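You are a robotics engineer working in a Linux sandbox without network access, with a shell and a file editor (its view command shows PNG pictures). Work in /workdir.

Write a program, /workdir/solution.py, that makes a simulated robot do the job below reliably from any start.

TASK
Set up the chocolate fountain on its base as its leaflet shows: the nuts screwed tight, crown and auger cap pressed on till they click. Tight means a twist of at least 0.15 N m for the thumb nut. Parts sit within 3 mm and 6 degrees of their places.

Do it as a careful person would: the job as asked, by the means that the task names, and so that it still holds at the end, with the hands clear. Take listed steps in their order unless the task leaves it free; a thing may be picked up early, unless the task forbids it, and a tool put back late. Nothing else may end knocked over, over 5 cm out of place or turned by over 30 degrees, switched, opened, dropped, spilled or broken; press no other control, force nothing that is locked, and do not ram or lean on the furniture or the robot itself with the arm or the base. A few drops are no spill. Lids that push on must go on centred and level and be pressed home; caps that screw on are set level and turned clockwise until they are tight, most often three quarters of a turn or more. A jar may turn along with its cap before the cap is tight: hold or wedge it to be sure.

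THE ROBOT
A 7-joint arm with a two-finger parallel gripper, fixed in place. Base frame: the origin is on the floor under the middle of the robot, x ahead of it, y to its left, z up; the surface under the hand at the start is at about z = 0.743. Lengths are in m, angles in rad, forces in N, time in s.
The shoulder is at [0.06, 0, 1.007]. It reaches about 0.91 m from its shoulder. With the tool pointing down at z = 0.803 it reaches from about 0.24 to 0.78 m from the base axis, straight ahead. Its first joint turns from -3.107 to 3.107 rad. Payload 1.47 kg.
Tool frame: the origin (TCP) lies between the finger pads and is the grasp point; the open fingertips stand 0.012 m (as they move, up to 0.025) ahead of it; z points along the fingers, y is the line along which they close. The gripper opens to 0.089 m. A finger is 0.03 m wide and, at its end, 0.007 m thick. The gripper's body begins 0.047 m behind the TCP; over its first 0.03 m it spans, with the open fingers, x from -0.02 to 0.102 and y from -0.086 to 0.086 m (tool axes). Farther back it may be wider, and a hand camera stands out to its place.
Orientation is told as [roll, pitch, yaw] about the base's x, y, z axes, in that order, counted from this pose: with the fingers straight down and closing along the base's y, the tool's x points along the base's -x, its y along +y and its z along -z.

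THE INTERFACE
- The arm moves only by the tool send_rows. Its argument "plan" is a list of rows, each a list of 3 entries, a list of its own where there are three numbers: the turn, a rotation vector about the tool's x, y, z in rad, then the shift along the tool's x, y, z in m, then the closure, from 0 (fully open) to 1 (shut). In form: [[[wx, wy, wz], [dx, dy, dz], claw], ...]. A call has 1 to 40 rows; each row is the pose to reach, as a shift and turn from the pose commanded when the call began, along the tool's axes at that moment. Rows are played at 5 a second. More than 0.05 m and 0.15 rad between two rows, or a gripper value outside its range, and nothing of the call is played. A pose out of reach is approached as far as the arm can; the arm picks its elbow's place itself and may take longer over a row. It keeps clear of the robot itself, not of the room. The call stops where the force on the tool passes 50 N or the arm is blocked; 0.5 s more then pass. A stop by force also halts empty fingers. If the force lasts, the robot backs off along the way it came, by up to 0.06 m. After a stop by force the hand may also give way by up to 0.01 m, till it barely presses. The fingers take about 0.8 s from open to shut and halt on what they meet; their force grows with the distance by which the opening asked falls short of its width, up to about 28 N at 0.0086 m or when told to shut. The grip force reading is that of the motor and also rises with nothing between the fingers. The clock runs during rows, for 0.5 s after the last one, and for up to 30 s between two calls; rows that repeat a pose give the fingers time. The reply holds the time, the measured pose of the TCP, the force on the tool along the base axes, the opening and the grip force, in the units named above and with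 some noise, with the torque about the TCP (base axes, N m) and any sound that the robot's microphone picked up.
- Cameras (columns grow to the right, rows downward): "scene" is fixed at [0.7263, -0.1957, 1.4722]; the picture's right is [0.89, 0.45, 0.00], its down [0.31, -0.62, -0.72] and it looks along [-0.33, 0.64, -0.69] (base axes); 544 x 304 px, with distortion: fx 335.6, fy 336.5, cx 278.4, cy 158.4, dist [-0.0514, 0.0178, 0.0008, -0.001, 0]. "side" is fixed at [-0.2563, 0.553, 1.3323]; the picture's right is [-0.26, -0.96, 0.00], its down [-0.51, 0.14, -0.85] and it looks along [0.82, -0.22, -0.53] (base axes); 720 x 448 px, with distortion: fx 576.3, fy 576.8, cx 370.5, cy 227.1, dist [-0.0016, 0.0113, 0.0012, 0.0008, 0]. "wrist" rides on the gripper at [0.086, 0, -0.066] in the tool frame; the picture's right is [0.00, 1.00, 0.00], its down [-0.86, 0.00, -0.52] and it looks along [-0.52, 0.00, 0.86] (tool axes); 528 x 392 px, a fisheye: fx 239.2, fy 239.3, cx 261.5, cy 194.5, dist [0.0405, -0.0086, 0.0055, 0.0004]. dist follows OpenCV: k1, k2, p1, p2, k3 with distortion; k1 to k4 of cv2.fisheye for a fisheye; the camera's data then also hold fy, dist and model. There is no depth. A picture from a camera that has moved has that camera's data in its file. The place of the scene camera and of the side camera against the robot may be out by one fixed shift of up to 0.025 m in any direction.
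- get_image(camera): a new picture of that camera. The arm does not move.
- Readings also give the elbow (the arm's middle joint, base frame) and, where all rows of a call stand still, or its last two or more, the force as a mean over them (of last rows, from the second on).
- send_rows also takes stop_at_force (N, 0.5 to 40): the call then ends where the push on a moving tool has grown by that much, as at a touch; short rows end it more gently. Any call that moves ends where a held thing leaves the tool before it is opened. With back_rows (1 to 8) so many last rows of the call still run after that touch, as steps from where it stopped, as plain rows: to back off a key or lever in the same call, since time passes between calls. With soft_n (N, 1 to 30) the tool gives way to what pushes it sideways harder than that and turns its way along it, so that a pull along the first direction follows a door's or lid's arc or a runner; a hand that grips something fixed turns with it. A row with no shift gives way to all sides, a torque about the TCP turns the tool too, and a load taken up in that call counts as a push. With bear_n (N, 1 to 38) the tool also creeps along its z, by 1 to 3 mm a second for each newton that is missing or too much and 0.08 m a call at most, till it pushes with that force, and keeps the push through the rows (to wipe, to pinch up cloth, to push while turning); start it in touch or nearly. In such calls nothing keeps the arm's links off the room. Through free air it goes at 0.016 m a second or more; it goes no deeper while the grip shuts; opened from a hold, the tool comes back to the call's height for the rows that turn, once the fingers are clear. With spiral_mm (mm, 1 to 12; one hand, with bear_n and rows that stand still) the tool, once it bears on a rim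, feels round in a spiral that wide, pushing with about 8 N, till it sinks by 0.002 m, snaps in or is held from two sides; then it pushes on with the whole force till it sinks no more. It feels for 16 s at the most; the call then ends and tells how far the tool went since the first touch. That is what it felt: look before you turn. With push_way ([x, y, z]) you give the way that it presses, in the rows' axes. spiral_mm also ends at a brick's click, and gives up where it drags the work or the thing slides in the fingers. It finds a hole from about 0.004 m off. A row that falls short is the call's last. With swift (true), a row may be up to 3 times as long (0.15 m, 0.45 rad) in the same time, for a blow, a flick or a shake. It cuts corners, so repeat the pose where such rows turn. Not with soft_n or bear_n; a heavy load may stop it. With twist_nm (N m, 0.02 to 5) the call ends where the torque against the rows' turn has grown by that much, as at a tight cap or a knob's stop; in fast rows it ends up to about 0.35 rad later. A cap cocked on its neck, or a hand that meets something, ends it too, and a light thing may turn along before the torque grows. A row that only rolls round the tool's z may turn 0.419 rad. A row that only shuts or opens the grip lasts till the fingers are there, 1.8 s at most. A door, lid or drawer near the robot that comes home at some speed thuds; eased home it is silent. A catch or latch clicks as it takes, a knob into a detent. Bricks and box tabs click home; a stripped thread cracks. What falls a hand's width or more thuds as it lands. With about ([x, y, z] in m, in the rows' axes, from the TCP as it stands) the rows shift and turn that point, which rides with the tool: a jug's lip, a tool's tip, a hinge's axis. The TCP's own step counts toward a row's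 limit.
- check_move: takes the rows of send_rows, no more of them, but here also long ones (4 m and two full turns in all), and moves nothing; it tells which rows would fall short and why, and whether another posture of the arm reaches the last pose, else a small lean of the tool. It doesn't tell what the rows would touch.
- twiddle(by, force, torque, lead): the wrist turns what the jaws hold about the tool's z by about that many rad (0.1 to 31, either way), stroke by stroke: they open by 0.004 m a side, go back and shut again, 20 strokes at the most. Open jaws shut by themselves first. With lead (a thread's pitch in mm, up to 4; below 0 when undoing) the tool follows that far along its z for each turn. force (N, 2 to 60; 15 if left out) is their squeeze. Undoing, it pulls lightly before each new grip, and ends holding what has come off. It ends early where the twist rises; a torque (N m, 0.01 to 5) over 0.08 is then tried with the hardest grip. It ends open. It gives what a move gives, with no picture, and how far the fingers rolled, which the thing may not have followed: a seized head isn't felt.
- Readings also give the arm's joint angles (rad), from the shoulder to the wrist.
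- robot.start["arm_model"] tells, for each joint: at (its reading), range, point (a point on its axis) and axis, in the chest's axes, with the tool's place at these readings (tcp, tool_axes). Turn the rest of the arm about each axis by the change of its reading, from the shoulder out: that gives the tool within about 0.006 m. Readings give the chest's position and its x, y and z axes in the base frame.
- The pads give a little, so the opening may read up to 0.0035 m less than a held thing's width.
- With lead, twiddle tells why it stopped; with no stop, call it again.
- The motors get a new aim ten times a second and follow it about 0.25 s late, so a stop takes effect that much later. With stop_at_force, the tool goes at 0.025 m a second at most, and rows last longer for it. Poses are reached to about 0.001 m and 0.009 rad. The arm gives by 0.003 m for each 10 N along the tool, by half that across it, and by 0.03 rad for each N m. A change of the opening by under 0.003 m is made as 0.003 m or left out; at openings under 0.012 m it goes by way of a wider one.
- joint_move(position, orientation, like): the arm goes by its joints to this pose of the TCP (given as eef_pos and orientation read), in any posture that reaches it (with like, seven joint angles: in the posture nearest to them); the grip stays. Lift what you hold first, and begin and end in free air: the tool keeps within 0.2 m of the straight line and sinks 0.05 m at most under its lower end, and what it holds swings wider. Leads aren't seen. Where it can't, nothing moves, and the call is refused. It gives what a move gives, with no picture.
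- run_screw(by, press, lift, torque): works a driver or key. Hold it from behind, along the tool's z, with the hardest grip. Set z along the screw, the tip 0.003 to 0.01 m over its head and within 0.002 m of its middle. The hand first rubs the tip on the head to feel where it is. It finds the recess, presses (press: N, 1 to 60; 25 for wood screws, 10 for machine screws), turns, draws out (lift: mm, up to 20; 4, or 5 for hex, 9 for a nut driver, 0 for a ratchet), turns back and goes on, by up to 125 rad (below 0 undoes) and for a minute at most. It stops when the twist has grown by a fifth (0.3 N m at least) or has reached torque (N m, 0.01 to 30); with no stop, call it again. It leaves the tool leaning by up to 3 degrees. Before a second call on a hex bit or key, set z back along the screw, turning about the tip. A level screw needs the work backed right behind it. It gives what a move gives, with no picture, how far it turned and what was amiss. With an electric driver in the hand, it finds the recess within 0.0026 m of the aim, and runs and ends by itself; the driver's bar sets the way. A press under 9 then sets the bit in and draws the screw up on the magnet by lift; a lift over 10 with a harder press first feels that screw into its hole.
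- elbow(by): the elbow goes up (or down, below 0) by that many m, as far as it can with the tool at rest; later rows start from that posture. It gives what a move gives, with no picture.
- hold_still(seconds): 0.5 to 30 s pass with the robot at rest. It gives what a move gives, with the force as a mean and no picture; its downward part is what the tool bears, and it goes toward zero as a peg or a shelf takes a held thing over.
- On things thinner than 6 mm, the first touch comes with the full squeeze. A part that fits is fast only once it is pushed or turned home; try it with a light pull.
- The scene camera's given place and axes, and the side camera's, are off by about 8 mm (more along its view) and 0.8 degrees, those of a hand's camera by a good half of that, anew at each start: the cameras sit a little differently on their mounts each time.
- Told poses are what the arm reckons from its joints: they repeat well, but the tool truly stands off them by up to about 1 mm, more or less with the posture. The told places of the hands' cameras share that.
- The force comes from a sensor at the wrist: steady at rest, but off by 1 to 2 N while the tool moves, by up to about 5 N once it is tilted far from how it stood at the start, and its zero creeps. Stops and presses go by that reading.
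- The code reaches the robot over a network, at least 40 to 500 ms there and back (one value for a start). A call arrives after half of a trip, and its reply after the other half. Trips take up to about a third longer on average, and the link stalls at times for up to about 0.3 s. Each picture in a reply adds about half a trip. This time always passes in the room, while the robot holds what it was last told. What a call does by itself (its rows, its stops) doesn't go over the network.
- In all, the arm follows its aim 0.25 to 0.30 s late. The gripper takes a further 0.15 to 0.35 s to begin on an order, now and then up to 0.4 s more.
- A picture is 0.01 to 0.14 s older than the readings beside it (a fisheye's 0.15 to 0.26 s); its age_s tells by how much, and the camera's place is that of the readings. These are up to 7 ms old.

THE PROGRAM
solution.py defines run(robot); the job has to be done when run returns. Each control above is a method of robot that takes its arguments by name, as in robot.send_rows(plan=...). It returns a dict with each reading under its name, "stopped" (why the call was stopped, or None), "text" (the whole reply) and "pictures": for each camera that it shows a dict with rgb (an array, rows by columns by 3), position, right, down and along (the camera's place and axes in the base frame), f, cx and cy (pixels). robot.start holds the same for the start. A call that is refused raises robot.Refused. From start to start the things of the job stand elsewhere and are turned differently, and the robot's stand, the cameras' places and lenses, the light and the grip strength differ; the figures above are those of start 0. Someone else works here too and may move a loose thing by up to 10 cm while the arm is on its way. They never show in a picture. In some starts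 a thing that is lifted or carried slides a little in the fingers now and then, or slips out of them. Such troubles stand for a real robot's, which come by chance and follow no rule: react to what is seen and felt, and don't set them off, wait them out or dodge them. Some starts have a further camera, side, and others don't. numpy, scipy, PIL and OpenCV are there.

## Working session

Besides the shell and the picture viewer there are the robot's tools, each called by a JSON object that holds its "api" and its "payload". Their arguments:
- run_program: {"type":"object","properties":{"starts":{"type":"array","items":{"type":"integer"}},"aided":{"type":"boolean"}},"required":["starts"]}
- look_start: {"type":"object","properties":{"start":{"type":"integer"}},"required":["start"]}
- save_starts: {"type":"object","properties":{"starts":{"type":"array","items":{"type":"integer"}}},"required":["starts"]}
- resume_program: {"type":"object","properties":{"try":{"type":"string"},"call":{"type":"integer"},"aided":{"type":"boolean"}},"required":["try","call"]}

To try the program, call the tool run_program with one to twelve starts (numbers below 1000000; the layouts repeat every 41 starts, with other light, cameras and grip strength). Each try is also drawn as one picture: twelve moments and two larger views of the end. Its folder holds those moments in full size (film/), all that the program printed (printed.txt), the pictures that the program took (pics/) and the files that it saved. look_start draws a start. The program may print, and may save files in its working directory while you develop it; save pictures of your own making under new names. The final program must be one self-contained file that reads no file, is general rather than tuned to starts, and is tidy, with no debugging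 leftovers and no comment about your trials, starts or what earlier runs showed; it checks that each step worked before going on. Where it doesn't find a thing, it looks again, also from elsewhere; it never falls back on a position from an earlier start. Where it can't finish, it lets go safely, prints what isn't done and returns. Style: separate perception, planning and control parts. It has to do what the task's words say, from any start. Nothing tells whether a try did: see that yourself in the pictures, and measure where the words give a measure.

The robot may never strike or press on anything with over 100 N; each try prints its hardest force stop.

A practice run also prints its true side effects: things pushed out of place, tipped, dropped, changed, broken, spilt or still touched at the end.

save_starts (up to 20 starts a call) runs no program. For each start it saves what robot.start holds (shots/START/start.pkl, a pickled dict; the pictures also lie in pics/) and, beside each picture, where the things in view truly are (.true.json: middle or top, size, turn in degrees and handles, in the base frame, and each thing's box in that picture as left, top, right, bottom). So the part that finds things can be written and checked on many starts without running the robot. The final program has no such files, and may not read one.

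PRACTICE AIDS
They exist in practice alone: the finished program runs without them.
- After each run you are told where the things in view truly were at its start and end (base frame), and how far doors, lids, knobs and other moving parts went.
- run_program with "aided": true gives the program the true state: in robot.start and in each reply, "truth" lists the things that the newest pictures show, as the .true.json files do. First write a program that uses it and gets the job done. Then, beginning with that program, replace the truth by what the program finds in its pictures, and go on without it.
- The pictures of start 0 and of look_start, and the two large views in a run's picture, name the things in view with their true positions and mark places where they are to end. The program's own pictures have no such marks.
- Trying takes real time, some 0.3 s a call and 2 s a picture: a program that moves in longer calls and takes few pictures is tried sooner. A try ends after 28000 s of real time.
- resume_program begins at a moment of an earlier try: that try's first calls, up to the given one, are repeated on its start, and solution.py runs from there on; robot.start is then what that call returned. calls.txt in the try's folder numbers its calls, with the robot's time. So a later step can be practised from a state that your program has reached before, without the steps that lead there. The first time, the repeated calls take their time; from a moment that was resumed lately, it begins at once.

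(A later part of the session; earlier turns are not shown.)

```bash
cd /workdir; cat dev/src/00_head.py dev/src/10_geometry.py dev/src/20_shapes.py dev/src/30_views.py
```

```text
"""Sets up the chocolate fountain on its base, in the order of its leaflet.

The order is: shaft seal, auger, tower, three thumb nuts, crumb screen, the four tiers from
the largest to the smallest, crown, auger cap.

The file has five parts: geometry and shapes, perception, planning, control, and the job.
Lengths are in m unless a table says mm, angles in rad, forces in N.
"""
import contextlib
import itertools

import cv2
import numpy as np
from scipy.ndimage import distance_transform_edt, gaussian_filter1d
from scipy.optimize import least_squares
from scipy.spatial.transform import Rotation
# ======================================================================================
# Geometry
# ======================================================================================

MM = 0.001
DEG = np.pi / 180
UP = np.array([0.0, 0.0, 1.0])
TABLE_Z = 0.743


class Trouble(Exception):
    """A step cannot go on as planned."""


def rotation(vector):
    return Rotation.from_rotvec(vector).as_matrix()


def rotation_vector(matrix):
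    return Rotation.from_matrix(matrix).as_rotvec()


def direction(heading):
    """The level unit vector (or vectors) with that heading."""
    heading = np.asarray(heading, float)
    return np.stack([np.cos(heading), np.sin(heading), 0 * heading], -1)


def heading_of(vector):
    return np.arctan2(vector[..., 1], vector[..., 0])


def wrap(angle, period=2 * np.pi):
    return (angle + period / 2) % period - period / 2


def norm(vectors):
    return np.linalg.norm(vectors, axis=-1)


def unit(vectors):
    return vectors / (norm(vectors)[..., None] + 1e-12)


def level(vector):
    return vector * [1.0, 1.0, 0.0]


def attitude(heading, lean=0.0):
    """Tool axes with the camera toward `heading`; with `lean` the fingers point that way too."""
    return rotation(heading * UP) @ np.diag([1.0, -1.0, -1.0]) @ rotation([0.0, lean, 0.0])


class Pose:
    """A place p and axes R. `a @ b` chains two poses, `a @ points` carries points out of a."""

    def __init__(self, p=(0.0, 0.0, 0.0), R=np.eye(3)):
        self.p = np.array(p, float)
        R = np.asarray(R, float)
        self.R = 1.5 * R - 0.5 * R @ R.T @ R  # keeps rounding errors from growing

    def __matmul__(self, other):
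        if isinstance(other, Pose):
            return Pose(self.p + self.R @ other.p, self.R @ other.R)
        return np.asarray(other, float) @ self.R.T + self.p

    def inverse(self):
        return Pose(-self.p @ self.R, self.R.T)

    def shifted(self, shift):
        return Pose(self.p + shift, self.R)

    def turned(self, vector, centre):
        """This pose after a turn by a rotation vector about a point."""
        turn = rotation(vector)
        return Pose(centre + turn @ (self.p - centre), turn @ self.R)

    def toward(self, goal, share):
        turn = rotation_vector(self.R.T @ goal.R)
        return Pose(self.p + share * (goal.p - self.p), self.R @ rotation(share * turn))

    def gap(self, other):
        """The distance and the angle to another pose."""
        return norm(other.p - self.p), norm(rotation_vector(self.R.T @ other.R))

    @property
    def axis(self):
        return self.R[:, 2]

    @property
    def tilt(self):
        return np.arccos(np.clip(self.R[2, 2], -1, 1))

    @property
    def yaw(self):
        return np.arctan2(self.R[1, 0] - self.R[0, 1], self.R[0, 0] + self.R[1, 1])


def upright(p, yaw=0.0):
    return Pose(p, rotation(yaw * UP))


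def spun(pose, yaws):
    """A pose turned about its own axis by each angle."""
    return [pose @ upright([0, 0, 0], yaw) for yaw in yaws]


def line(start, goal, step=0.04, turn=0.12):
    """Poses on the straight way from start (left out) to goal."""
    distance, angle = start.gap(goal)
    count = int(np.ceil(max(distance / step, angle / turn, 1)))
    return [start.toward(goal, k / count) for k in range(1, count + 1)]


# ======================================================================================
# Shapes of the parts and of the hand
# ======================================================================================


def stroke(corners, spacing=2 * MM):
    """Points and directions along a chain of straight edges."""
    points, tangents = [], []
    for a, b in itertools.pairwise(np.asarray(corners, float)):
        count = max(1, round(norm(b - a) / spacing))
        points.append(a + np.outer((np.arange(count) + 0.5) / count, b - a))
        tangents.append(np.tile(unit(b - a), (count, 1)))
    return np.concatenate(points), np.concatenate(tangents)


def circle(radius, height, centre=np.zeros(3)):
    """Points and directions along a level circle."""
    angles = np.linspace(0, 2 * np.pi, int(np.clip(4.5 * radius / MM, 16, 120)), endpoint=False)
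    return centre + radius * direction(angles) + height * UP, direction(angles + np.pi / 2)


def joined(edges):
    return tuple(np.concatenate(column) for column in zip(*edges))


def tube(inner, outer, bottom, top):
    return [(inner, bottom), (outer, bottom), (outer, top), (inner, top)]


class Turned:
    """A body of revolution. The outline runs outward, up and back in, as (radius, height) in mm."""

    def __init__(self, outline, rings=(), at=(0, 0, 0), sides=True):
        self.outline = MM * np.array(outline, float)
        self.at = MM * np.array(at, float)
        self.rings = [circle(MM * radius, MM * height, self.at) for radius, height in rings]
        self.sides = sides
        self.start = self.outline
        self.run = np.roll(self.outline, -1, 0) - self.outline

    def edges(self, eye):
        """The rings, and the lines where the sides turn away from an eye."""
        eye = eye - self.at
        edges = list(self.rings)
        for (radius, height), (widening, rise) in zip(self.start, self.run):
            if not self.sides or rise < 3 * MM or radius == 0:
                continue
            cosine = (radius + widening / rise * (eye[2] - height)) / (np.hypot(*eye[:2]) + 1e-9)
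            if abs(cosine) < 0.95:
                for way in direction(heading_of(eye) + np.arccos(cosine) * np.array([-1, 1])):
                    foot = self.at + radius * way + height * UP
                    edges.append(stroke([foot, foot + widening * way + rise * UP]))
        return edges

    def hides(self, eye, points):
        """Which points lie behind this body, seen from the eye."""
        eye, rays = eye - self.at, (points - eye)[:, None]
        (radius, height), (widening, rise) = self.start.T, self.run.T
        rise = np.where(rise == 0, 1e-5, rise)
        slope = widening / rise
        at_eye, growth = radius + slope * (eye[2] - height), slope * rays[..., 2]
        a = rays[..., 0] ** 2 + rays[..., 1] ** 2 - growth ** 2
        b = rays[..., 0] * eye[0] + rays[..., 1] * eye[1] - at_eye * growth
        c = eye[0] ** 2 + eye[1] ** 2 - at_eye ** 2
        root = np.sqrt(np.maximum(b * b - a * c, 0))
        hidden = np.zeros(len(points), bool)
        for sign in (-1, 1):
            t = (sign * root - b) / (a + 1e-15)
            share = (eye[2] + t * rays[..., 2] - height) / rise
            hidden |= ((root > 0) & (t > 0) & ((1 - t) * norm(rays) > 1.5 * MM)
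                       & (share > 0) & (share < 1)).any(1)
        return hidden


class Flight:
    """The auger's screw blade. Its upper end points along x."""

    RADIUS, PITCH, BOTTOM, TOP = 13 * MM, 16 * MM, 17 * MM, 145 * MM

    def __init__(self):
        self.at = np.zeros(3)
        self.outline = np.array(tube(0, self.RADIUS, 0, self.TOP))
        angles = -np.arange(0, 2 * np.pi * (self.TOP - self.BOTTOM) / self.PITCH, 0.25)
        rim = self.RADIUS * direction(angles) + np.outer(self.TOP + angles / (2 * np.pi) * self.PITCH, UP)
        self.lines = [stroke(rim, 1), stroke([rim[0], rim[0] - [7 * MM, 0, 0]], 0.5 * MM)]

    def edges(self, eye):
        return self.lines

    def hides(self, eye, points):
        way = unit(eye - points)
        reach = 2 * self.RADIUS / np.maximum(norm(level(way)), 0.2)
        nearest = np.maximum(-(level(points) * way).sum(1) / (norm(level(way)) ** 2 + 1e-6) - reach / 2, 2 * MM)
        path = points[:, None] + (nearest[:, None] + np.outer(reach, np.linspace(0, 1, 16)))[..., None] * way[:, None]
        inside = (norm(level(path)) < self.RADIUS - 0.3 * MM) & (path[..., 2] < self.TOP) & (path[..., 2] > self.BOTTOM)
        sheet = np.floor((path[..., 2] - self.TOP) / self.PITCH - np.unwrap(heading_of(path)) / (2 * np.pi))
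        return ((np.diff(sheet) != 0) & inside[:, 1:] & inside[:, :-1]).any(1)


class Shape:
    """A part: turned bodies, further edges and a coloured face, about its upright axis."""

    MARGIN = 60  # mm round the part for which its distance is tabled

    def __init__(self, name, bodies, lines=(), period=0.0, marks=(), colour=None, skirt=(), rests=()):
        self.name, self.bodies, self.lines = name, bodies, list(lines)
        self.period = period  # the turn after which it looks the same; 0 if it is round
        self.marks = MM * np.array(marks)  # circles to search for: edges, or of the part's colour
        self.colour = colour
        self.rests = DEG * np.array(rests)  # for small parts: the tilts at which they can lie still
        outlines = [body.outline for body in bodies if not body.at.any()]
        outlines += [MM * np.array(skirt, float)] if skirt else []
        self.corners = np.concatenate(outlines)
        self.radius, self.top, self.bottom = *self.corners.max(0), self.corners[:, 1].min()
        self.middle = (self.top + self.bottom) / 2 * UP
        self._table = self._distances(outlines)

    def _distances(self, outlines):
        size = np.array([self.top - self.bottom, self.radius]) / MM + self.MARGIN
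        solid = np.zeros(size.astype(int), np.uint8)
        for outline in outlines:
            cv2.fillPoly(solid, [np.round((outline - [0, self.bottom]) / MM).astype(np.int32)], 1)
        solid = np.maximum.accumulate(solid[::-1])[::-1]
        return MM * (distance_transform_edt(solid == 0) - distance_transform_edt(solid))

    def distance(self, points):
        """How far points are from the part and all that is under it."""
        rows = np.round((points[..., 2] - self.bottom) / MM).astype(int)
        columns = np.round(np.hypot(points[..., 0], points[..., 1]) / MM).astype(int)
        return self._table[np.clip(rows, 0, len(self._table) - 1),
                           np.minimum(columns, self._table.shape[1] - 1)]

    def depth(self, tilt):
        """How far its lowest point is under its middle when it is tilted."""
        return ((self.corners - self.middle[1:]) @ [np.sin(tilt), -np.cos(tilt)]).max()

    def edges(self, eye, telling=False):
        """The edges as seen from an eye; with `telling`, only those that show how it is turned."""
        bodies = [body for body in self.bodies if not telling or body.at.any() or isinstance(body, Flight)]
        return joined(self.lines + [edge for body in bodies for edge in body.edges(eye)])

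    def hides(self, eye, points):
        return np.any([body.hides(eye, points) for body in self.bodies], 0)


STUD_CIRCLE = 49.0
STUD_HEADINGS = np.array([0, 120, 240]) * DEG


def base_shape():
    """Its origin is the middle of the bowl's floor; x points to a stud."""
    bowl = Turned([(0, -72), (66, -72), (66, -3), (73, -3), (93.5, 19.5), (90.5, 21.5), (70.8, 0), (0, 0)],
                  [(70.8, 0), (90.5, 21.5), (93.5, 19.5)], sides=False)
    studs = [Turned(tube(0, 2.75, 0, 17.5), [(2.75, 0), (2.75, 17.5)], STUD_CIRCLE * way)
             for way in direction(STUD_HEADINGS)]
    shaft = Turned(tube(0, 5, 0, 10), [(5, 0), (5, 10)])
    square = Turned(tube(0, 4, 10, 24), sides=False)
    return Shape("base", [bowl, shaft, square] + studs, period=120 * DEG, marks=[(70.8, 0), (93.5, 19.5)])


def auger_shape():
    core = Turned([(0, 0), (9, 0), (9, 16), (5, 16), (5, 146), (3, 146), (3, 161), (2, 162), (0, 162)],
                  [(9, 0), (5, 146), (3, 161)])
    return Shape("auger", [core, Flight()], period=360 * DEG, marks=[(8, 138), (6, 75)], colour="white")


def tower_shape():
    """x points along one of its feet."""
    heights, radii = [12, 50, 78, 106, 134, 157], [26.1, 23.8, 21.6, 19.4, 17.1]
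    wall = [(radius, heights[k + end]) for k, radius in enumerate(radii) for end in (0, 1)]
    ledges = [(radius - 0.3, height) for radius, height in wall[1:-1:2]]
    body = Turned([(14.2, 12)] + wall + [(16.2, 158), (14.2, 158)], [wall[0], (16.2, 158), (14.2, 158)] + ledges)
    lines = []
    for heading in STUD_HEADINGS:
        turn = rotation(heading * UP)
        for side in (-1, 1):
            foot = [(38, 8.5 * side, 3.5), (55, 8.5 * side, 3.5), (59, 5 * side, 3.5), (59, 0, 3.5)]
            lines.append(stroke(MM * np.array(foot) @ turn.T, 1.3 * MM))
        lines.append(circle(3.3 * MM, 3.5 * MM, STUD_CIRCLE * MM * turn[:, 0]))
    return Shape("tower", [body], lines, 120 * DEG, marks=[(14.2, 158), (16.5, 158), (19.2, 134)],
                 skirt=[(0, 0), (60, 0), (60, 4), (38, 4), (28, 20), (0, 20)])


def tier_shape(name, bore, collar, rim):
    """The skirt mirrors what is round it, so only the collar's edges are relied on."""
    skirt = [(rim - 1.5, 0), (rim, 1), ((2 * rim + collar) / 3, 9.5), (collar, 17)]
    rings = [(collar, 17), (collar, 27), (bore, 27), (bore, 15.4)]
    return Shape(name, [Turned(skirt + rings[1:], rings)], marks=rings[1:3])


BASE = base_shape()
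SEAL = Shape("shaft seal", [Turned(tube(5.2, 11, 0, 10), [(11, 0), (11, 10), (5.2, 10), (5.2, 0)])],
             marks=[(8, 10)], colour="red", rests=[0, 90])
AUGER = auger_shape()
TOWER = tower_shape()
NUT = Shape("thumb nut", [Turned([(3.1, 0), (7.5, 0), (7.5, 6), (10.6, 6), (10.6, 16), (3.1, 16)],
                                 [(3.1, 0), (7.5, 0), (10.6, 6), (10.4, 16), (3.1, 16)])],
            marks=[(7, 16)], colour="dark", rests=[0, 54, 90, 180])
SCREEN = Shape("crumb screen", [Turned(tube(66.5, 69.5, 0, 24), tube(66.5, 69.5, 0, 24))],
               marks=[(66.5, 24), (69.5, 24)])
TIERS = [tier_shape("largest tier", 24.3, 27.7, 61), tier_shape("large tier", 22.1, 25.4, 52),
         tier_shape("small tier", 19.9, 23.2, 43), tier_shape("smallest tier", 17.7, 21, 35)]
CROWN = Shape("crown", [Turned([(17.5, 0), (21, 0), (21, 8), (28, 20), (28, 22), (25.2, 22), (17.6, 11), (9.9, 11),
                                (9.9, 8), (17.5, 8)], [(28, 22), (25.2, 22), (17.6, 11), (9.9, 11)], sides=False)],
              marks=[(28, 22), (9.9, 11)])
CAP = Shape("auger cap", [Turned([(0, 0), (12.9, 0), (12.9, 25.5), (11, 28), (0, 28)], [(12.9, 0), (12.9, 25.5)])],
            marks=[(8, 27)], colour="white", rests=[0, 90])
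SMALL = [CAP, SEAL, NUT]

FULL_OPENING = 0.0888
EMPTY = 1.2 * MM  # shut fingers that read less hold nothing


def tip_reach(width):
    """How far the fingertips stand ahead of the TCP at an opening."""
    swing = 0.035465 - (FULL_OPENING - width) / 2
    return np.sqrt(0.055 ** 2 - swing ** 2) - 0.029939


def hand_boxes(width):
    """The hand as boxes in the tool frame: (lowest corner, highest corner) of each."""
    pad, tip = width / 2 / MM, tip_reach(width) / MM
    knuckle = 57 + 0.66 * pad
    finger = [((-16, pad, tip - 40), (16, pad + 7, tip)),
              ((-9, pad + 7, tip - 40), (9, pad + 14, tip - 10)),
              ((-20, pad, tip - 56), (20, pad + 24, tip - 34)),
              ((-20, max(pad - 22, 0), -60), (20, pad + 32, tip - 48)),
              ((-12, pad, -75), (12, knuckle, -38))]
    other = [((x0, -y1, z0), (x1, -y0, z1)) for (x0, y0, z0), (x1, y1, z1) in finger]
    body = [((-24, -52, -80), (24, 52, -46)), ((-31, -52, -120), (31, 52, -80)),
            ((-38, -52, -190), (38, 52, -120)), ((-57, -16, -120), (-31, 16, -82))]
    camera = [((78, -14, -101), (112, 14, -66)), ((55, -10, -118), (85, 10, -88)),
              ((31, -10, -130), (58, 10, -105))]
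    return MM * np.array(finger + other + body + camera, float)


# ======================================================================================
# Perception
# ======================================================================================

CAMERA_PITCH = np.arcsin(0.51693)
CAMERA_MOUNT = Pose([0.0864, 0.0, -0.0669],
                    [[0, -np.cos(CAMERA_PITCH), -np.sin(CAMERA_PITCH)],
                     [1, 0, 0],
                     [0, -np.sin(CAMERA_PITCH), np.cos(CAMERA_PITCH)]])
MAT_SIZE = np.array([0.59, 0.38])
MAT_THICKNESS = 6 * MM


def nudged(pose, change):
    """A pose after a small shift and turn, six numbers along its own axes."""
    return pose @ Pose(change[:3], rotation(change[3:6]))


def sample(image, pixels, how=cv2.INTER_LINEAR):
    """The image's values at pixel places given in an array of any shape."""
    flat = pixels.reshape(-1, 2).astype(np.float32)
    grid = np.resize(flat, (len(flat) // 1024 + 1, 1024, 2))
    values = cv2.remap(image, grid[..., 0], grid[..., 1], how)
    return values.reshape(1024 * len(grid), -1)[:len(flat)].reshape(pixels.shape[:-1] + image.shape[2:])


class Picture:
    """A picture with its camera's lens and place."""

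    def __init__(self, data):
        self.rgb = np.ascontiguousarray(data["rgb"])
        self.focus = np.array([data["f"], data.get("fy", data["f"])])
        self.centre = np.array([data["cx"], data["cy"]])
        self.fisheye = data.get("model") == "fisheye"
        bend = np.array(data.get("dist", np.zeros(4)), float)
        self.bend = bend[:4] if self.fisheye else np.r_[bend[:2], 0, 0]
        self.camera = Pose(data["position"], np.c_[data["right"], data["down"], data["along"]])

    def pixels(self, points, camera=None):
        camera = camera or self.camera
        q = (points - camera.p) @ camera.R
        off_axis = np.hypot(q[..., 0], q[..., 1]) + 1e-12
        if self.fisheye:
            t = np.arctan2(off_axis, q[..., 2])
        else:
            t = np.minimum(off_axis / np.maximum(q[..., 2], 1e-6), 3.0)
        t2, k = t * t, self.bend
        bent = t * (1 + t2 * (k[0] + t2 * (k[1] + t2 * (k[2] + t2 * k[3]))))
        return q[..., :2] * (bent / off_axis)[..., None] * self.focus + self.centre


def is_blue(colours):
    red, green, blue = np.moveaxis(colours + 1.0, -1, 0)
    return (blue > 1.2 * red) & (green > 1.12 * red) & (blue < 1.5 * green) & (blue > 30)


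def find_mat(pictures):
    """The pose of the blue mat, x along its length: the rectangle that covers most blue. Or None."""
    cell, half = 0.005, 240
    steps = cell * np.arange(-half, half + 1)
    x, y = np.meshgrid(steps, steps)
    ground = np.stack([x, y, np.full_like(x, TABLE_Z)], -1)
    votes = np.zeros(x.shape, np.float32)
    for picture in pictures:
        smooth = cv2.GaussianBlur(picture.rgb, (0, 0), 1)
        votes += is_blue(sample(smooth, picture.pixels(ground)))
    votes = np.minimum(votes, 2) ** 2
    box = tuple(int(size) for size in MAT_SIZE / cell // 2 * 2 + 1)
    best = (0.3, None)
    for degrees in range(180):
        turn = cv2.getRotationMatrix2D((half, half), degrees, 1)
        cover = cv2.blur(cv2.warpAffine(votes, turn, votes.shape), box)
        row, column = np.unravel_index(cover.argmax(), cover.shape)
        if cover[row, column] > best[0]:
            axes = upright([0, 0, TABLE_Z], degrees * DEG)
            best = (cover[row, column], axes @ Pose([steps[column], steps[row], 0]))
    return best[1]
```

```bash
cd /workdir; cat dev/src/31_fit.py dev/src/32_search.py
```

```text
class Thing:
    """A part in the room."""

    def __init__(self, shape, pose):
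        self.shape, self.pose = shape, pose
        self.share = 0.0  # how much of its outline was found when it was last looked for

    @property
    def middle(self):
        return self.pose @ self.shape.middle

    @property
    def toppled(self):
        return self.shape in SMALL and self.pose.tilt > 30 * DEG

    def distance(self, points):
        local = self.pose.inverse() @ points
        distance = self.shape.distance(local)
        return np.maximum(distance, -local[..., 2]) if self.toppled else distance

    def hides(self, eye, points):
        inverse = self.pose.inverse()
        return self.shape.hides(inverse @ eye, inverse @ points)

    def edges(self, eye, telling=False):
        points, tangents = self.shape.edges(self.pose.inverse() @ eye, telling)
        return self.pose @ points, tangents @ self.pose.R.T


def carry(things, pose):
    """Moves things as one, so that the first gets to a pose."""
    change = pose @ things[0].pose.inverse()
    for thing in things:
        thing.pose = change @ thing.pose


class View(Picture):
    """A picture of the hand's camera, with the hand's pose and opening."""

    GAMMA = 1.5
    STEP = 0.25  # pixels between the samples across an edge

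    def __init__(self, data, tool, width, mount):
        super().__init__(data)
        self.tool, self.width = tool, width
        self.camera = tool @ mount
        self.light = (self.rgb.astype(np.float32) / 255) ** self.GAMMA

    def framed(self, pixels, border=5):
        size = np.array(self.rgb.shape[1::-1])
        return ((pixels > border) & (pixels < size - border)).all(-1) & (norm(pixels - self.centre) < 255)

    def behind_hand(self, points, margin=1 * MM):
        inverse = self.tool.inverse()
        eye = inverse @ self.camera.p
        rays = (inverse @ points - eye)[:, None, None] + 1e-12
        boxes = hand_boxes(self.width)[:-3] + margin * np.array([[-1], [1]])
        crossings = (boxes - eye) / rays
        entry, leave = crossings.min(2).max(2), crossings.max(2).min(2)
        return ((entry < leave) & (entry < 1) & (leave > 0)).any(1)

    def sees(self, points, things):
        seen = self.framed(self.pixels(points)) & ~self.behind_hand(points)
        eye = self.camera.p
        for thing in things:
            size = np.hypot(thing.shape.radius, (thing.shape.top - thing.shape.bottom) / 2)
            near = np.flatnonzero(seen & (norm(np.cross(unit(points - eye), thing.middle - eye)) < size))
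            if len(near):
                seen[near] = ~thing.hides(eye, points[near])
        return seen

    def edge_strength(self, pixels, normals, reach, brightening=False):
        """Along each normal: how strong an edge lies at each offset, from 0 to 1."""
        offsets = np.arange(-reach, reach + self.STEP / 2, self.STEP)
        across = pixels[:, None] + offsets[:, None] * normals[:, None]
        along = 1.2 * np.c_[-normals[:, 1], normals[:, 0]][:, None]
        left, middle, right = (sample(self.light, across + side * along, cv2.INTER_CUBIC) for side in (-1, 0, 1))
        mean, blur = (left + middle + right) / 3, 0.6 / self.STEP
        slopes = gaussian_filter1d(mean, blur, axis=1, order=1) / self.STEP
        slope = slopes.sum(2) / np.sqrt(3) if brightening else norm(slopes)
        skew = norm(gaussian_filter1d(right - left, blur, axis=1)) / 2.4
        grey_levels = (slope - 0.7 * skew) * 100 / np.cbrt(np.abs(mean).mean(2) + 0.003)
        peaks = np.zeros(slope.shape, bool)
        peaks[:, 2:-2] = (slope[:, 2:-2] > slope[:, 1:-3]) & (slope[:, 2:-2] >= slope[:, 3:-1])
        return np.where(peaks, np.tanh(np.clip(grey_levels - 1, 0, None) / 6), 0)


class Trace:
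    """Edges of a model in a view. `locate(x, points)` gives their pixels for the unknowns x."""

    def __init__(self, view, locate, points, tangents, brighter=None, weight=1.0):
        self.view, self.locate, self.points, self.tangents = view, locate, points, tangents
        self.brighter = brighter  # where given, the way in which the picture gets brighter
        self.weight = weight

    def linearised(self, x, spread):
        """The pixels, their normals, and how far they move along those for each unknown."""
        pixels = self.locate(x, self.points)
        tangents = unit(self.locate(x, self.points + 1e-4 * self.tangents) - pixels)
        normals = np.c_[tangents[:, 1], -tangents[:, 0]]
        if self.brighter is not None:
            way = self.locate(x, self.points + 1e-4 * self.brighter) - pixels
            normals *= np.sign((way * normals).sum(1))[:, None]
        moves = [((self.locate(x + 0.01 * step, self.points) - pixels) * normals).sum(1) / 0.01
                 for step in np.diag(spread)]
        return pixels, normals, np.transpose(moves)


def align(traces_at, spread, rounds=3, tries=3000, start=None):
    """The unknowns that put a model's edges on the pictures' edges, and the share that then fit.

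    The unknowns are expected within `spread` of zero. Many guesses are scored against edges
    looked up along the model's normals; the best are drawn to the nearest edges.
    """
    spread = np.array(spread, float) + 1e-9
    x = np.zeros(len(spread)) if start is None else np.array(start, float)
    random = np.random.default_rng(0)
    share = 0.0
    for scale in 0.35 ** np.arange(rounds):
        traces = [trace for trace in traces_at(x) if len(trace.points)]
        if sum(len(trace.points) for trace in traces) < 12:
            return x, 0.0
        linear = [trace.linearised(x, spread) for trace in traces]
        moves = np.concatenate([part[2] for part in linear]).astype(np.float32)
        reach = int(np.clip(2.2 * scale * np.percentile(norm(moves), 90) + 3, 4, 30))
        strength = np.concatenate([trace.view.edge_strength(pixels, normals, reach, trace.brighter is not None)
                                   for trace, (pixels, normals, _) in zip(traces, linear)])
        weights = np.concatenate([np.full(len(trace.points), trace.weight) for trace in traces])
        guesses = scale * random.standard_normal((int(tries * scale) + 1, len(x))).astype(np.float32)
        guesses[0] = 0
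        step, share = _best_step(strength * weights[:, None], moves, guesses, x / spread)
        x = x + step * spread
        share /= weights.sum()
    return x, share


def _best_step(strength, moves, guesses, offset):
    count, length = strength.shape
    places = View.STEP * (np.arange(length) - length // 2)
    evidence = 0.3  # neighbouring points of an edge do not count as independent

    def look_up(table, steps, points=np.arange(count)):
        columns = np.rint(steps @ moves[points].T / View.STEP).astype(int) + length // 2
        return table[points, np.clip(columns, 0, length - 1)]

    def merit(gain, steps, points=np.arange(count)):
        fitting = look_up(np.minimum(gain, strength.max()), steps, points).mean(1) * count
        return evidence * fitting - 0.5 * ((steps + offset) ** 2).sum(1), fitting

    steps = guesses
    for blur, kept in ((1.4, 24), (0.9, 8), (0.6, 3)):
        kernel = np.exp(-0.5 * ((places[:, None] - places) / blur) ** 2)
        gain = strength @ kernel
        target = (strength * places) @ kernel / (gain + 1e-9)
        some = np.arange(0, count, 1 + count // 500)
        steps = steps[np.argsort(-merit(gain, steps, some)[0])[:kept]]
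        for _ in range(8):
            pull = evidence / blur ** 2 * look_up(np.minimum(gain, strength.max()), steps)
            normal = (pull[:, None] * moves.T) @ moves + np.eye(len(offset))
            steps = np.linalg.solve(normal, ((pull * look_up(target, steps)) @ moves - offset)[..., None])[..., 0]
    merits, fitting = merit(gain, steps)
    return steps[merits.argmax()], fitting[merits.argmax()]


def fit(things, views, others, spread, frame=None, telling=False, **options):
    """Moves things as one onto their edges in the views; gives the share of edges that fit.

    `spread` is how far they may shift along and turn about the axes of `frame`.
    """
    frame = frame or Pose(things[0].pose.p)
    carried = [frame.inverse() @ thing.pose for thing in things]

    def place(x):
        for thing, pose in zip(things, carried):
            thing.pose = nudged(frame, x) @ pose

    def traces_at(x):
        place(x)
        inverse = nudged(frame, x).inverse()
        for view in views:
            points, tangents = joined([thing.edges(view.camera.p, telling) for thing in things
                                       if thing.shape.period or not telling])
            seen = view.sees(points, things + others)
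            yield Trace(view, lambda x, points, view=view: view.pixels(nudged(frame, x) @ points),
                        inverse @ points[seen], tangents[seen] @ inverse.R.T)

    x, share = align(traces_at, spread, **options)
    place(x)
    return share


def finger_edges(width):
    """Edges of the dark fingers against the room: points, directions, and the way outward."""
    pad, tip = width / 2 / MM + 0.05, tip_reach(width) / MM
    edges = []
    for side in (-1, 1):
        lines = [((16.23, pad + 6.79, tip - 4), (16.23, pad + 6.79, tip - 12), (1, 1, 0)),
                 ((15, pad + 3.2, tip - 1.7), (15, pad + 5.5, tip - 1.7), (1, 0, 1))]
        if width > 0.03:
            lines += [((-10, pad, tip - 1.62), (10, pad, tip - 1.62), (0, -1, 1)),
                      ((-14.66, pad, tip - 6), (-14.66, pad, tip - 34), (-1, -1, 0))]
        for a, b, outward in lines:
            points, tangents = stroke(MM * np.array([a, b]) * [1, side, 1], 0.9 * MM)
            edges.append((points, tangents, np.tile(np.multiply(outward, [1, side, 1]), (len(points), 1))))
    return joined(edges)


def calibrate(views, mount, spread, things=(), others=()):
    """The camera's true place on the hand: from the fingers, and from things seen from many sides."""
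    poses = [thing.pose for thing in things]
    palm = stroke(MM * np.array([(20.83, -16, -46.06), (20.83, 16, -46.06)]))

    def traces_at(x):
        for view in views:
            def on_hand(x, points, view=view):
                return view.pixels(points, nudged(mount, x))

            view.camera = view.tool @ nudged(mount, x)
            yield Trace(view, on_hand, *finger_edges(view.width), weight=2 / len(views))
            yield Trace(view, on_hand, *palm, weight=2 / len(views))
        for k, (thing, pose) in enumerate(zip(things, poses)):
            thing.pose = pose.shifted(x[6 + 3 * k:9 + 3 * k])
            for view in views:
                def in_room(x, points, view=view, k=k):
                    return view.pixels(points + x[6 + 3 * k:9 + 3 * k], view.tool @ nudged(mount, x))

                points, tangents = thing.edges(view.camera.p)
                seen = view.sees(points, list(things) + list(others))
                yield Trace(view, in_room, points[seen] - x[6 + 3 * k:9 + 3 * k], tangents[seen])

    x, share = align(traces_at, list(spread) + [1.5 * MM, 1.5 * MM, 0.7 * MM] * len(things),
                     tries=300 if things else 20000)
    for view in views:
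        view.camera = view.tool @ nudged(mount, x)
    for k, (thing, pose) in enumerate(zip(things, poses)):
        thing.pose = pose.shifted(x[6 + 3 * k:9 + 3 * k])
    return nudged(mount, x), share


def has_colour(colour, relative):
    """Which colours, told as multiples of the mat's, are a part's red, dark or white."""
    red, green, blue = np.moveaxis(relative, -1, 0)
    if colour == "red":
        return (red > 2.3 * green) & (green > 0.15) & (green < 1.2) & (red > 0.9)
    grey = (red > 1.12 * green) & (red < 1.7 * green) & (blue > 0.72 * green)
    return grey & ((green < 0.9) if colour == "dark" else (green > 1.2))


def colour_of_mat(mat, views):
    spots = mat @ np.array([(x, y, 0) for x in np.linspace(-0.25, 0.25, 30) for y in np.linspace(-0.16, 0.16, 20)])
    colours = np.concatenate([sample(view.rgb, view.pixels(spots[view.sees(spots, [])])) for view in views])
    return np.median(colours[is_blue(colours)], 0)


class TopView:
    """Views laid onto level planes. What truly lies in a plane is at one place in all of them."""

    CELL = 1.25 * MM

    def __init__(self, views, frame, size, mat_colour, hiding=()):
        x, y = np.meshgrid(*(np.arange(-length / 2, length / 2, self.CELL) for length in size))
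        self.ground = frame @ np.stack([x, y, 0 * x], -1)
        self.views, self.frame, self.size, self.mat_colour = views, frame, size, mat_colour
        self.hiding, self.layers = hiding, {}

    def _layer(self, height):
        if height not in self.layers:
            plane = self.ground + height * UP
            self.layers[height] = []
            for view in self.views:
                coarse = plane[::6, ::6]
                seen = view.sees(coarse.reshape(-1, 3), self.hiding).reshape(coarse.shape[:2])
                sight = view.camera.p - coarse
                weight = seen * np.clip(sight[..., 2], 0, None) ** 2 / np.maximum(norm(sight), 0.2) ** 4
                weight = cv2.resize(weight.astype(np.float32), plane.shape[1::-1])
                self.layers[height].append((sample(view.rgb, view.pixels(plane)), weight))
        return self.layers[height]

    def _blend(self, height, measure):
        layer = self._layer(height)
        return sum(measure(image) * weight for image, weight in layer) / (sum(weight for _, weight in layer) + 1)

    @staticmethod
    def _edge_ways(image):
        """Edge directions as complex numbers of twice the angle, so that opposite ways agree."""
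        image = image.astype(np.float32)
        gradient = cv2.Sobel(image, -1, 1, 0) + 1j * cv2.Sobel(image, -1, 0, 1)
        doubled = (gradient ** 2).mean(2)
        return doubled / (np.abs(doubled) + 40 ** 2)

    def _ring_score(self, radius, height):
        reach = int(radius / self.CELL) + 4
        offsets = np.arange(-reach, reach + 1) + 1j * np.arange(-reach, reach + 1)[:, None]
        band = np.exp(-(np.abs(offsets) - radius / self.CELL) ** 2)
        kernel = band * np.exp(2j * np.angle(offsets)) / band.sum()
        ways = self._blend(height, self._edge_ways)
        return sum(cv2.filter2D(part(ways).astype(np.float32), -1, part(kernel), borderType=cv2.BORDER_CONSTANT)
                   for part in (np.real, np.imag))

    def _spot_score(self, colour, radius, height):
        def measure(image):
            relative = image / self.mat_colour
            darkness = np.clip(1.5 - 1.3 * relative[..., 1], 0, 1) if colour == "dark" else 1
            return has_colour(colour, relative) * darkness

        share = self._blend(height, measure).astype(np.float32)
        inner, outer = (cv2.GaussianBlur(share, (0, 0), scale * radius / self.CELL) for scale in (0.7, 2.5))
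        return inner - outer

    def candidates(self, shape, taken, count):
        """The likeliest places of a part, away from the things already found."""
        heights = shape.marks[:, 1] - shape.bottom
        score = np.mean([self._spot_score(shape.colour, radius, height) if shape.colour
                         else self._ring_score(radius, height)
                         for radius, height in zip(shape.marks[:, 0], heights)], 0)
        for thing in taken:
            score[norm(level(self.ground - thing.pose.p)) < footprint(thing.shape) + 0.5 * footprint(shape)] = -1
        for _ in range(count):
            place = self.ground.reshape(-1, 3)[score.argmax()]
            if score.max() < 0.08:
                return
            yield place - shape.bottom * UP
            score[norm(self.ground - place) < 12 * MM] = -1

    def margin(self, point):
        """How far a point is inside the outline of the area."""
        return (self.size / 2 - np.abs(self.frame.inverse() @ point)[:2]).min()


def footprint(shape):
    """The radius within which no other part can stand."""
    return {BASE: 0.066, TOWER: 0.026}.get(shape, 0.9 * shape.radius)


def colour_share(thing, views, others, mat_colour):
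    """How much of a part's marked face shows its colour. A dark one must be darker than what is round it."""
    points = thing.pose @ np.concatenate([circle(*mark)[0] for mark in thing.shape.marks])
    hits = [[False]]
    for view in views:
        colours = sample(view.rgb, view.pixels(points[view.sees(points, others)]))
        hits.append(has_colour(thing.shape.colour, colours / mat_colour))
        if thing.shape.colour == "dark":
            halo = sample(view.rgb, view.pixels(Pose(thing.middle, view.camera.R) @ circle(0.02, 0)[0]))
            hits[-1] &= colours[:, 1] < 0.8 * np.percentile(halo[:, 1], 60)
    return np.concatenate(hits).mean()


def fit_among(thing, poses, views, others, spread):
    """Fits a thing from each of several first guesses, and keeps the best."""
    results = []
    for pose in poses:
        thing.pose = pose
        share = fit([thing], views, others, spread, Pose(thing.middle), rounds=1, tries=300) if len(poses) > 1 else 1
        results.append((share, thing.pose))
    thing.pose = max(results, key=lambda result: result[0])[1]
    return fit([thing], views, others, spread, Pose(thing.middle))


def fit_rest(thing, views, others, share, floor):
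    """Tries the other ways in which a small part may lie on a floor of that height.

    A tilted one has to fit clearly better.
    """
    def merit(share, pose):
        return share - 0.07 * min(pose.tilt / (20 * DEG), 1), share, pose

    shape, results = thing.shape, [merit(share, thing.pose)]
    for tilt in shape.rests:
        turns = [rotation(tilt * way) for way in direction(np.arange(0, 360, 30 if 0 < tilt < np.pi else 360) * DEG)]
        other, middle = Thing(shape, thing.pose), level(thing.middle) + (floor + shape.depth(tilt)) * UP
        share = fit_among(other, [Pose(middle - R @ shape.middle, R) for R in turns], views, others,
                          [2 * MM, 2 * MM, 2 * MM, 8 * DEG, 8 * DEG, 8 * DEG])
        results.append(merit(share, other.pose))
    _, share, thing.pose = max(results, key=lambda result: result[0])
    return share


def nearest_views(views, point, others=(), count=4):
    seeing = [view for view in views if view.sees(point[None], others)[0]]
    return sorted(seeing, key=lambda view: norm(view.camera.p - point))[:count]


def fit_turn(things, views, others, reach=np.pi, handicap=0.0):
    """Finds how parts that are not round are turned about the first one's axis.

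    They are looked for within `reach` either way. Any turn away has to beat the handicap.
    """
    start, shape = things[0].pose, things[0].shape
    step = 18 * DEG if shape is AUGER else 5 * DEG
    count = round(min(reach, shape.period / 2) / step)
    results = []
    for k in range(-count, count + 1):
        carry(things, start @ upright([0, 0, 0], k * step))
        share = fit(things, views, others, [0.3 * MM, 0.3 * MM, 0, 0, 0, step / 3], things[0].pose,
                    telling=True, rounds=1, tries=100)
        results.append((share - handicap * bool(k), things[0].pose))
    carry(things, max(results, key=lambda result: result[0])[1])


def settle(thing, views, others):
    """Fits a part that stands on the table, starting from its rough place."""
    shape = thing.shape
    lean = 8 * DEG if shape in (SEAL, NUT) else 3 * DEG if shape is CAP else 0 if shape in (BASE, AUGER) else 1 * DEG
    lift = 0.5 * MM if shape in (BASE, AUGER) else 1.2 * MM
    share = fit_among(thing, [thing.pose], views, others, [2.5 * MM, 2.5 * MM, lift, lean, lean, 0])
    if shape.period and share > 0.2:
        fit_turn([thing], views, others)
        share = fit_among(thing, [thing.pose], views, others, [1 * MM, 1 * MM, lift, lean, lean, 2 * MM / shape.radius])
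    return share


def detect(wanted, views, top_view, known, floor=()):
    """Finds the wanted shapes (a list, with repeats) among the known things. Best fits go first.

    `floor` are further things, on which the parts may stand. Beside the mat a fit has to be better.
    """
    found = []
    for group in ([BASE], [TOWER], [SCREEN], TIERS + [CROWN], [AUGER], SMALL):
        options, others = [], known + found + list(floor)
        for shape in (shape for shape in group if shape in wanted):
            for place in top_view.candidates(shape, known + found, 3 + len(group) // 2 + wanted.count(shape)):
                thing = Thing(shape, Pose(place))
                near = nearest_views(views, place + shape.top * UP, others)
                share = settle(thing, near, others)
                if shape in SMALL and colour_share(thing, near, others, top_view.mat_colour) > 0.3:
                    share = fit_rest(thing, near, others, share, place[2] - 1 * MM)
                if shape.colour:
                    share *= min(1, colour_share(thing, near, others, top_view.mat_colour) / 0.6)
                options.append((share, thing))
        for share, thing in sorted(options, key=lambda option: -option[0]):
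            free = all(norm(level(thing.middle - other.middle)) > 0.8 * (footprint(thing.shape) + footprint(other.shape))
                       for other in found)
            least = 0.45 if top_view.margin(thing.middle) < 0.08 else {BASE: 0.24, CAP: 0.35, SEAL: 0.35, NUT: 0.35}.get(thing.shape, 0.3)
            if share > least and free and sum(other.shape is thing.shape for other in found) < wanted.count(thing.shape):
                thing.share = share
                found.append(thing)
    return found
```

```bash
cd /workdir; cat dev/src/33_scene.py dev/src/34_tracking.py dev/src/41_kinematics.py dev/src/50_arm.py
```

```text
class Scene:
    """What is known of the table: the mat, the loose parts, and the fountain as far as it is built."""

    def __init__(self):
        self.mat = None  # its y axis points away from the robot
        self.mat_colour = None
        self.loose = []
        self.built = []
        self.unknown = 0.0  # how far up to beware of parts that have not been found

    @property
    def things(self):
        return self.built + self.loose

    @property
    def base(self):
        return self.built[0]

    def find(self, shape):
        return [thing for thing in self.loose if thing.shape is shape]

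    def missing(self, wanted):
        """Those of the wanted shapes (a list, with repeats) that are not among the loose parts."""
        return [shape for k, shape in enumerate(wanted) if wanted[:k].count(shape) >= len(self.find(shape))]

    def beware_of(self, shapes):
        self.unknown = max((shape.top + 0.02 for shape in shapes), default=0.0)

    def top_view(self, views):
        return TopView(views, self.mat, MAT_SIZE + 0.24, self.mat_colour)

    def bowl_view(self, views):
        return TopView(views, Pose(self.base.pose.p), np.array([0.15, 0.15]), self.mat_colour, self.built)

    def others(self, *things):
        return [thing for thing in self.things if thing not in things]

    def distance(self, points, ignore=()):
        """How far points are from the table and the parts, up to about 6 cm."""
        local = self.mat.inverse() @ points
        on_mat = (np.abs(local[..., :2]) < MAT_SIZE / 2 - 0.03).all(-1)
        distance = np.minimum(local[..., 2] + np.where(on_mat, 3 * MM, MAT_THICKNESS + 3 * MM), 0.06)
        for thing in self.others(*ignore):
            offsets = points - thing.pose.p
            reach = thing.shape.radius + 0.05 + thing.shape.top * np.sin(thing.pose.tilt)
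            near = (np.abs(offsets[..., 0]) < reach) & (np.abs(offsets[..., 1]) < reach)
            distance[near] = np.minimum(distance[near], thing.distance(points[near]))
        return distance

    def surroundings(self, points):
        """How far points are from where unknown things may stand: on the mat, beside it and behind it."""
        x, y, z = np.moveaxis(self.mat.inverse() @ points, -1, 0)
        beside = np.clip(1.5 * (np.abs(x) - MAT_SIZE[0] / 2 - 0.03), 0, 0.11)
        behind = np.clip(1.8 * (y - MAT_SIZE[1] / 2 - 0.04), 0, 0.28)
        height = np.maximum(np.maximum(beside, behind), self.unknown)
        return np.where(height > 0, 0.55 * (z - height), 0.06)


def refit(thing, views, others, mat_colour):
    """Fits a loose part to close views; tells whether the last of them still shows it there."""
    shape, before = thing.shape, thing.pose
    lean = 4 * DEG if shape in (SEAL, NUT) else 0.3 * DEG if shape is AUGER else 1.5 * DEG
    spread = [1.5 * MM, 1.5 * MM, 0.7 * MM, lean, lean, lean * thing.toppled]
    share = fit_among(thing, [before], views, others, spread)
    if shape in SMALL and (share < max(0.8 * thing.share, 0.6) or thing.pose.tilt > 8 * DEG):
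        fit_rest(thing, views, others, share, (before @ shape.middle)[2] - shape.depth(before.tilt))
    if shape.period:
        fit_turn([thing], views, others, handicap=0.02)
        fit_among(thing, [thing.pose], views, others, spread[:5] + [1 * MM / shape.radius])
    share = fit([Thing(shape, thing.pose)], views[-1:], others, [0.3 * MM] * 3 + [0] * 3, rounds=1, tries=30)
    if shape in SMALL:
        share *= min(1, 0.6 + colour_share(thing, views[-1:], others, mat_colour))
    there = share >= max(0.3 if shape in SMALL else 0.22, 0.5 * thing.share)
    thing.pose, thing.share = (thing.pose, share) if there else (before, 0.0)
    return there


def fit_held(thing, view):
    """Fits a part between the pads, where it may have slid, swung or spun; gives the share that fits."""
    closing, pinch = view.tool.R[:, 1], view.tool @ [0, 0, tip_reach(view.width) - 6 * MM]

    def fit_from(pose, slide, swing, spin=0.0):
        thing.pose = pose
        sideways = unit(np.cross(closing, pose.axis))
        frame = Pose(pinch, np.c_[sideways, np.cross(pose.axis, sideways), pose.axis])
        return fit([thing], [view], [], [slide, 0.2 * MM, slide, 0.3 * DEG, swing, spin], frame), thing.pose

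    start, handicap = thing.pose, 0.14 if thing.shape in SMALL else 0.06
    results = [(0.0, fit_from(start, 0.5 * MM, 0.8 * DEG)), (handicap, fit_from(start, 4 * MM, 7 * DEG))]
    if max(share for _, (share, _) in results) < 0.85 * thing.share:
        results += [(2 * handicap, fit_from(start.turned(swing * DEG * closing, pinch), 4 * MM, 5 * DEG))
                    for swing in (-36, -24, -12, 12, 24, 36)]
    thing.share, thing.pose = max(results, key=lambda result: result[1][0] - result[0])[1]
    if thing.shape is TOWER:
        fit_turn([thing], [view], [], 40 * DEG, handicap=0.05)
        thing.share = fit_from(thing.pose, 0.5 * MM, 0.5 * DEG, 1 * DEG)[0]
    return thing.share


def fit_fountain(built, views, others, shift=1 * MM, turn=0.0):
    """Fits the base with all that is on it; with `turn`, it is looked for that far either way.

    Once the studs are covered, its turn neither shows nor matters.
    """
    studs_show = all(thing.shape is not SCREEN for thing in built)
    if shift > 1 * MM:
        base = Thing(BASE, built[0].pose)
        fit([base], views, others + built[1:], [shift, shift, 0.3 * MM, 0, 0, 0])
        carry(built, base.pose)
    if turn and studs_show:
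        fit_turn(built, views, others, turn)
    return fit(built, views, others, [1 * MM, 1 * MM, 0.3 * MM, 0, 0, (2.5 if turn else 1.5) * DEG * studs_show])


def fit_seated(thing, seat, views, others):
    """Fits a part that was put on its seat, or that has clearly stayed too high over it."""
    lean = min(2 * DEG, 1.5 * MM / thing.shape.radius, 3 * MM / thing.shape.top)
    results = []
    for rise in np.arange(0, 13, 3) * MM:
        share = fit_among(thing, [seat.shifted(rise * UP)], views, others, [0.5 * MM, 0.5 * MM, 1 * MM, lean, lean, 0])
        results.append((share - 0.04 * bool(rise), share, thing.pose))
    _, thing.share, thing.pose = max(results, key=lambda result: result[0])
    return thing.share


# ======================================================================================
# Planning
# ======================================================================================


class Kinematics:
    """The arm's joints, for many poses at once."""

    FREE = [0, 1, 3, 4, 5, 6]  # the third joint stays at zero, which keeps the elbow up

    def __init__(self, start):
        model = start["arm_model"]
        chest = Pose(start["chest position"], np.transpose(start["chest axes"]))
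        self.at = np.array(model["at"])
        self.limits = np.array(model["range"])
        self.points = chest @ model["point"]
        self.axes = unit(np.array(model["axis"]) @ chest.R.T)
        self.tool = chest @ Pose(model["tcp"], np.transpose(model["tool_axes"]))
        self.shoulder = self.points[0]

    def outward(self, point):
        """The heading from the shoulder to a point."""
        return heading_of(point - self.shoulder)

    def forward(self, joints):
        """Tool places, tool axes, joint axes and joint points for rows of joint angles."""
        R = np.tile(np.eye(3), (len(joints), 1, 1))
        shift = np.zeros((len(joints), 3))
        axes, points = [], []
        for i in range(7):
            axes.append(R @ self.axes[i])
            points.append(R @ self.points[i] + shift)
            turn = rotation(axes[i] * (joints[:, i:i + 1] - self.at[i]))
            R = turn @ R
            shift = np.einsum("nij,nj->ni", turn, shift - points[i]) + points[i]
        return R @ self.tool.p + shift, R @ self.tool.R, np.stack(axes, 1), np.stack(points, 1)

    def inverse(self, poses, near=None):
        """Joint angles for each pose, and how awkward they are (infinite if out of reach)."""
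        places = np.array([pose.p for pose in poses])
        axes = np.array([pose.R for pose in poses])
        joints = self._seed(places, axes) if near is None else np.array(near, float)
        joints = np.broadcast_to(joints, (len(poses), 7)).copy()
        for _ in range(30):
            p, R, joint_axes, joint_points = self.forward(joints)
            error = np.c_[places - p, 0.3 * rotation_vector(axes @ R.transpose(0, 2, 1))]
            if norm(error).max() < 1e-4:
                break
            jacobian = np.concatenate(
                [np.cross(joint_axes, p[:, None] - joint_points), 0.3 * joint_axes], 2)[:, self.FREE]
            step = np.linalg.solve(jacobian @ jacobian.transpose(0, 2, 1) + 1e-4 * np.eye(6),
                                   jacobian @ error[..., None])[..., 0]
            joints[:, self.FREE] += step / np.maximum(norm(step) / 0.5, 1)[:, None]
        if near is None:
            joints = wrap(joints)
        return joints, np.where(norm(error) < 5e-4, self._awkwardness(joints), np.inf)

    def plain(self, pose, joints):
        """The posture with the elbow up that stands in for the arm's true one at a pose."""
        seed = self._seed(pose.p[None], pose.R[None])
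        seed[:, 3:] = joints[3:]
        near, cost = self.inverse([pose], seed)
        return (near if np.isfinite(cost[0]) else self.inverse([pose])[0])[0]

    def _seed(self, places, axes):
        joints = np.tile([0.0, 0.1, 0.0, 1.5, 0.0, 1.2, 0.0], (len(places), 1))
        joints[:, 0] = self.outward(places - 0.2 * axes[:, :, 2])
        heading = heading_of(axes[:, :, 1]) + np.pi / 2
        joints[:, 6] = wrap(joints[:, 0] - heading)
        return joints

    def _awkwardness(self, joints):
        """Grows near a straight elbow, a straight wrist and the ends of the joints' ranges."""
        room = np.minimum(joints - self.limits[:, 0], self.limits[:, 1] - joints).min(1)
        elbow, wrist = joints[:, 3], joints[:, 5]
        cost = (np.clip((1.0 - elbow) / 0.3, 0, None) ** 2 + np.clip((0.6 - wrist) / 0.3, 0, None) ** 2
                + np.clip((0.4 - room) / 0.3, 0, None) ** 2 + 0.1 * joints[:, 4] ** 2)
        return np.where((room > 0.06) & (elbow > 0.68) & (wrist > 0.25), cost, np.inf)


# ======================================================================================
# Control
# ======================================================================================


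class Arm:
    """Moves the arm. Its `aim` is where the tool would stand if nothing pushed against it."""

    GIVE = 0.3 * MM  # how far to give way for each newton of sideways push

    def __init__(self, robot):
        self.robot = robot
        self.kinematics = Kinematics(robot.start)
        self.clicks = 0
        self.dropped = False
        self._read(robot.start)
        self.aim = self.pose
        self.claw = 0.0

    def _read(self, reply):
        axes = Rotation.from_euler("xyz", reply["orientation"]).as_matrix() @ np.diag([-1.0, 1.0, -1.0])
        self.pose = Pose(reply["eef_pos"], axes)
        self.force = np.array(reply["wrist_force"])
        self.torque = np.array(reply["torque"])
        self.width = reply["gripper_width"]
        self.joints = np.array(reply["joint angles"])
        self.stopped = reply["stopped"]
        self.dropped |= "held thing" in (self.stopped or "")
        self.clicks += any(sound in reply["text"] for sound in ("snap", "click"))

    def _ask(self, control, **arguments):
        try:
            return control(**arguments)
        except self.robot.Refused as refusal:
            raise Trouble(f"the robot refused ({refusal})") from None

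    @staticmethod
    def claw_for(width):
        return float(np.clip(1 - width / FULL_OPENING, 0, 1))

    def play(self, poses, claws=None, **options):
        """Goes through the poses; tells whether it got to their end."""
        claws = claws or [self.claw] * len(poses)
        for first in range(0, len(poses), 40):
            part = list(zip(poses, claws))[first:first + 40]
            steps = [(self.aim.inverse() @ pose, claw) for pose, claw in part]
            plan = [[rotation_vector(step.R).tolist(), step.p.tolist(), claw] for step, claw in steps]
            self._read(self._ask(self.robot.send_rows, plan=plan, **options))
            self.aim, self.claw = part[-1]
            if self.stopped:
                self.aim = self.pose
                return False
        return True

    def move(self, goal, step=0.04, turn=0.12, rest=1, **options):
        return self.play(line(self.aim, goal, step, turn) + [goal] * rest, **options)

    def reach(self, goal, poses=None):
        """Goes to a pose in free air, and makes up for what the tool then stands off it.

        The joints move in tiny steps, so a small miss is mostly chance and is only partly believed.
        """
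        for _ in range(4):
            if not self.play((poses or line(self.aim, goal, 0.02, 0.08)) + [goal] * 2):
                return False
            distance, angle = self.pose.gap(goal)
            close = distance < 1 * MM and angle < 0.45 * DEG
            self.aim, poses = self.aim.toward(self.pose, 0.25 if close else 0.6 if distance < 2 * MM else 1), None
            if close or distance > 0.012:
                break
        return distance < 3 * MM

    def swing(self, goal, joints):
        """Goes by the joints, through free air; tells whether that could be done."""
        angles = Rotation.from_matrix(goal.R @ np.diag([-1.0, 1.0, -1.0])).as_euler("xyz")
        try:
            self._read(self.robot.joint_move(position=goal.p.tolist(), orientation=angles.tolist(),
                                             like=joints.tolist()))
        except self.robot.Refused:
            return False
        self.aim = self.pose
        return not self.stopped

    def raise_elbow(self):
        """Brings the elbow back up if it has drifted to one side."""
        if abs(np.sin(self.joints[1]) * np.sin(self.joints[2])) > 0.25:
            with contextlib.suppress(self.robot.Refused):
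                self._read(self.robot.elbow(by=0.2))

    def advance(self, shift, force=4.0, step=3 * MM):
        """Goes straight on, but stops at a touch; tells whether it touched."""
        start, way = self.aim, unit(shift)
        if self.move(start.shifted(shift), step, rest=2, stop_at_force=force):
            return False
        self.aim = start.shifted((self.pose.p - start.p) @ way * way)
        return True

    def press(self, limit, done):
        """Touches what is under the fingertips and pushes it down, ever harder, until done().

        Tells whether it got that far before the push reached its limit.
        """
        unloaded = self.force
        if not self.advance(-0.02 * UP, step=2 * MM):
            return False
        aims, finished = [self.aim], done()
        while not finished and self.force[2] - unloaded[2] < limit and len(aims) < 40:
            aims.append(self.aim.shifted(self.GIVE * level(self.force - unloaded) - 1.5 * MM * UP))
            stopped = not self.play([aims[-1]] * 2)
            finished = done()
            if stopped:
                aims = [self.aim]
                break
        self.play(aims[::-2] + line(aims[0], aims[0].shifted(8 * MM * UP), 4 * MM))
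        return finished

    def give_way(self, unloaded):
        """Takes a lasting sideways push as a sign that the aim is off, so that the next move eases it."""
        self.aim = self.aim.shifted(-0.3 * self.GIVE * level(self.force - unloaded))

    def turn_to_stop(self, point, angle, twist):
        """Turns slowly about the vertical through a point; tells whether something stopped it."""
        poses = [self.aim.turned(part * UP, point) for part in np.linspace(0, angle, int(abs(angle) / (2.3 * DEG)) + 2)]
        return not self.play(poses[1:] + poses[-1:], twist_nm=twist)

    def twist_about(self, point):
        """The torque on the tool about the vertical through a point."""
        return (self.torque + np.cross(self.pose.p - point, self.force))[2]

    def open(self, width):
        """Asks for an opening; 0 is the hardest grip."""
        return self.play([self.aim], [self.claw_for(width)])

    def rest(self, seconds=0.5):
        self._read(self._ask(self.robot.hold_still, seconds=seconds))

    def picture(self, camera="wrist"):
        return self._ask(self.robot.get_image, camera=camera)["pictures"][camera]
```

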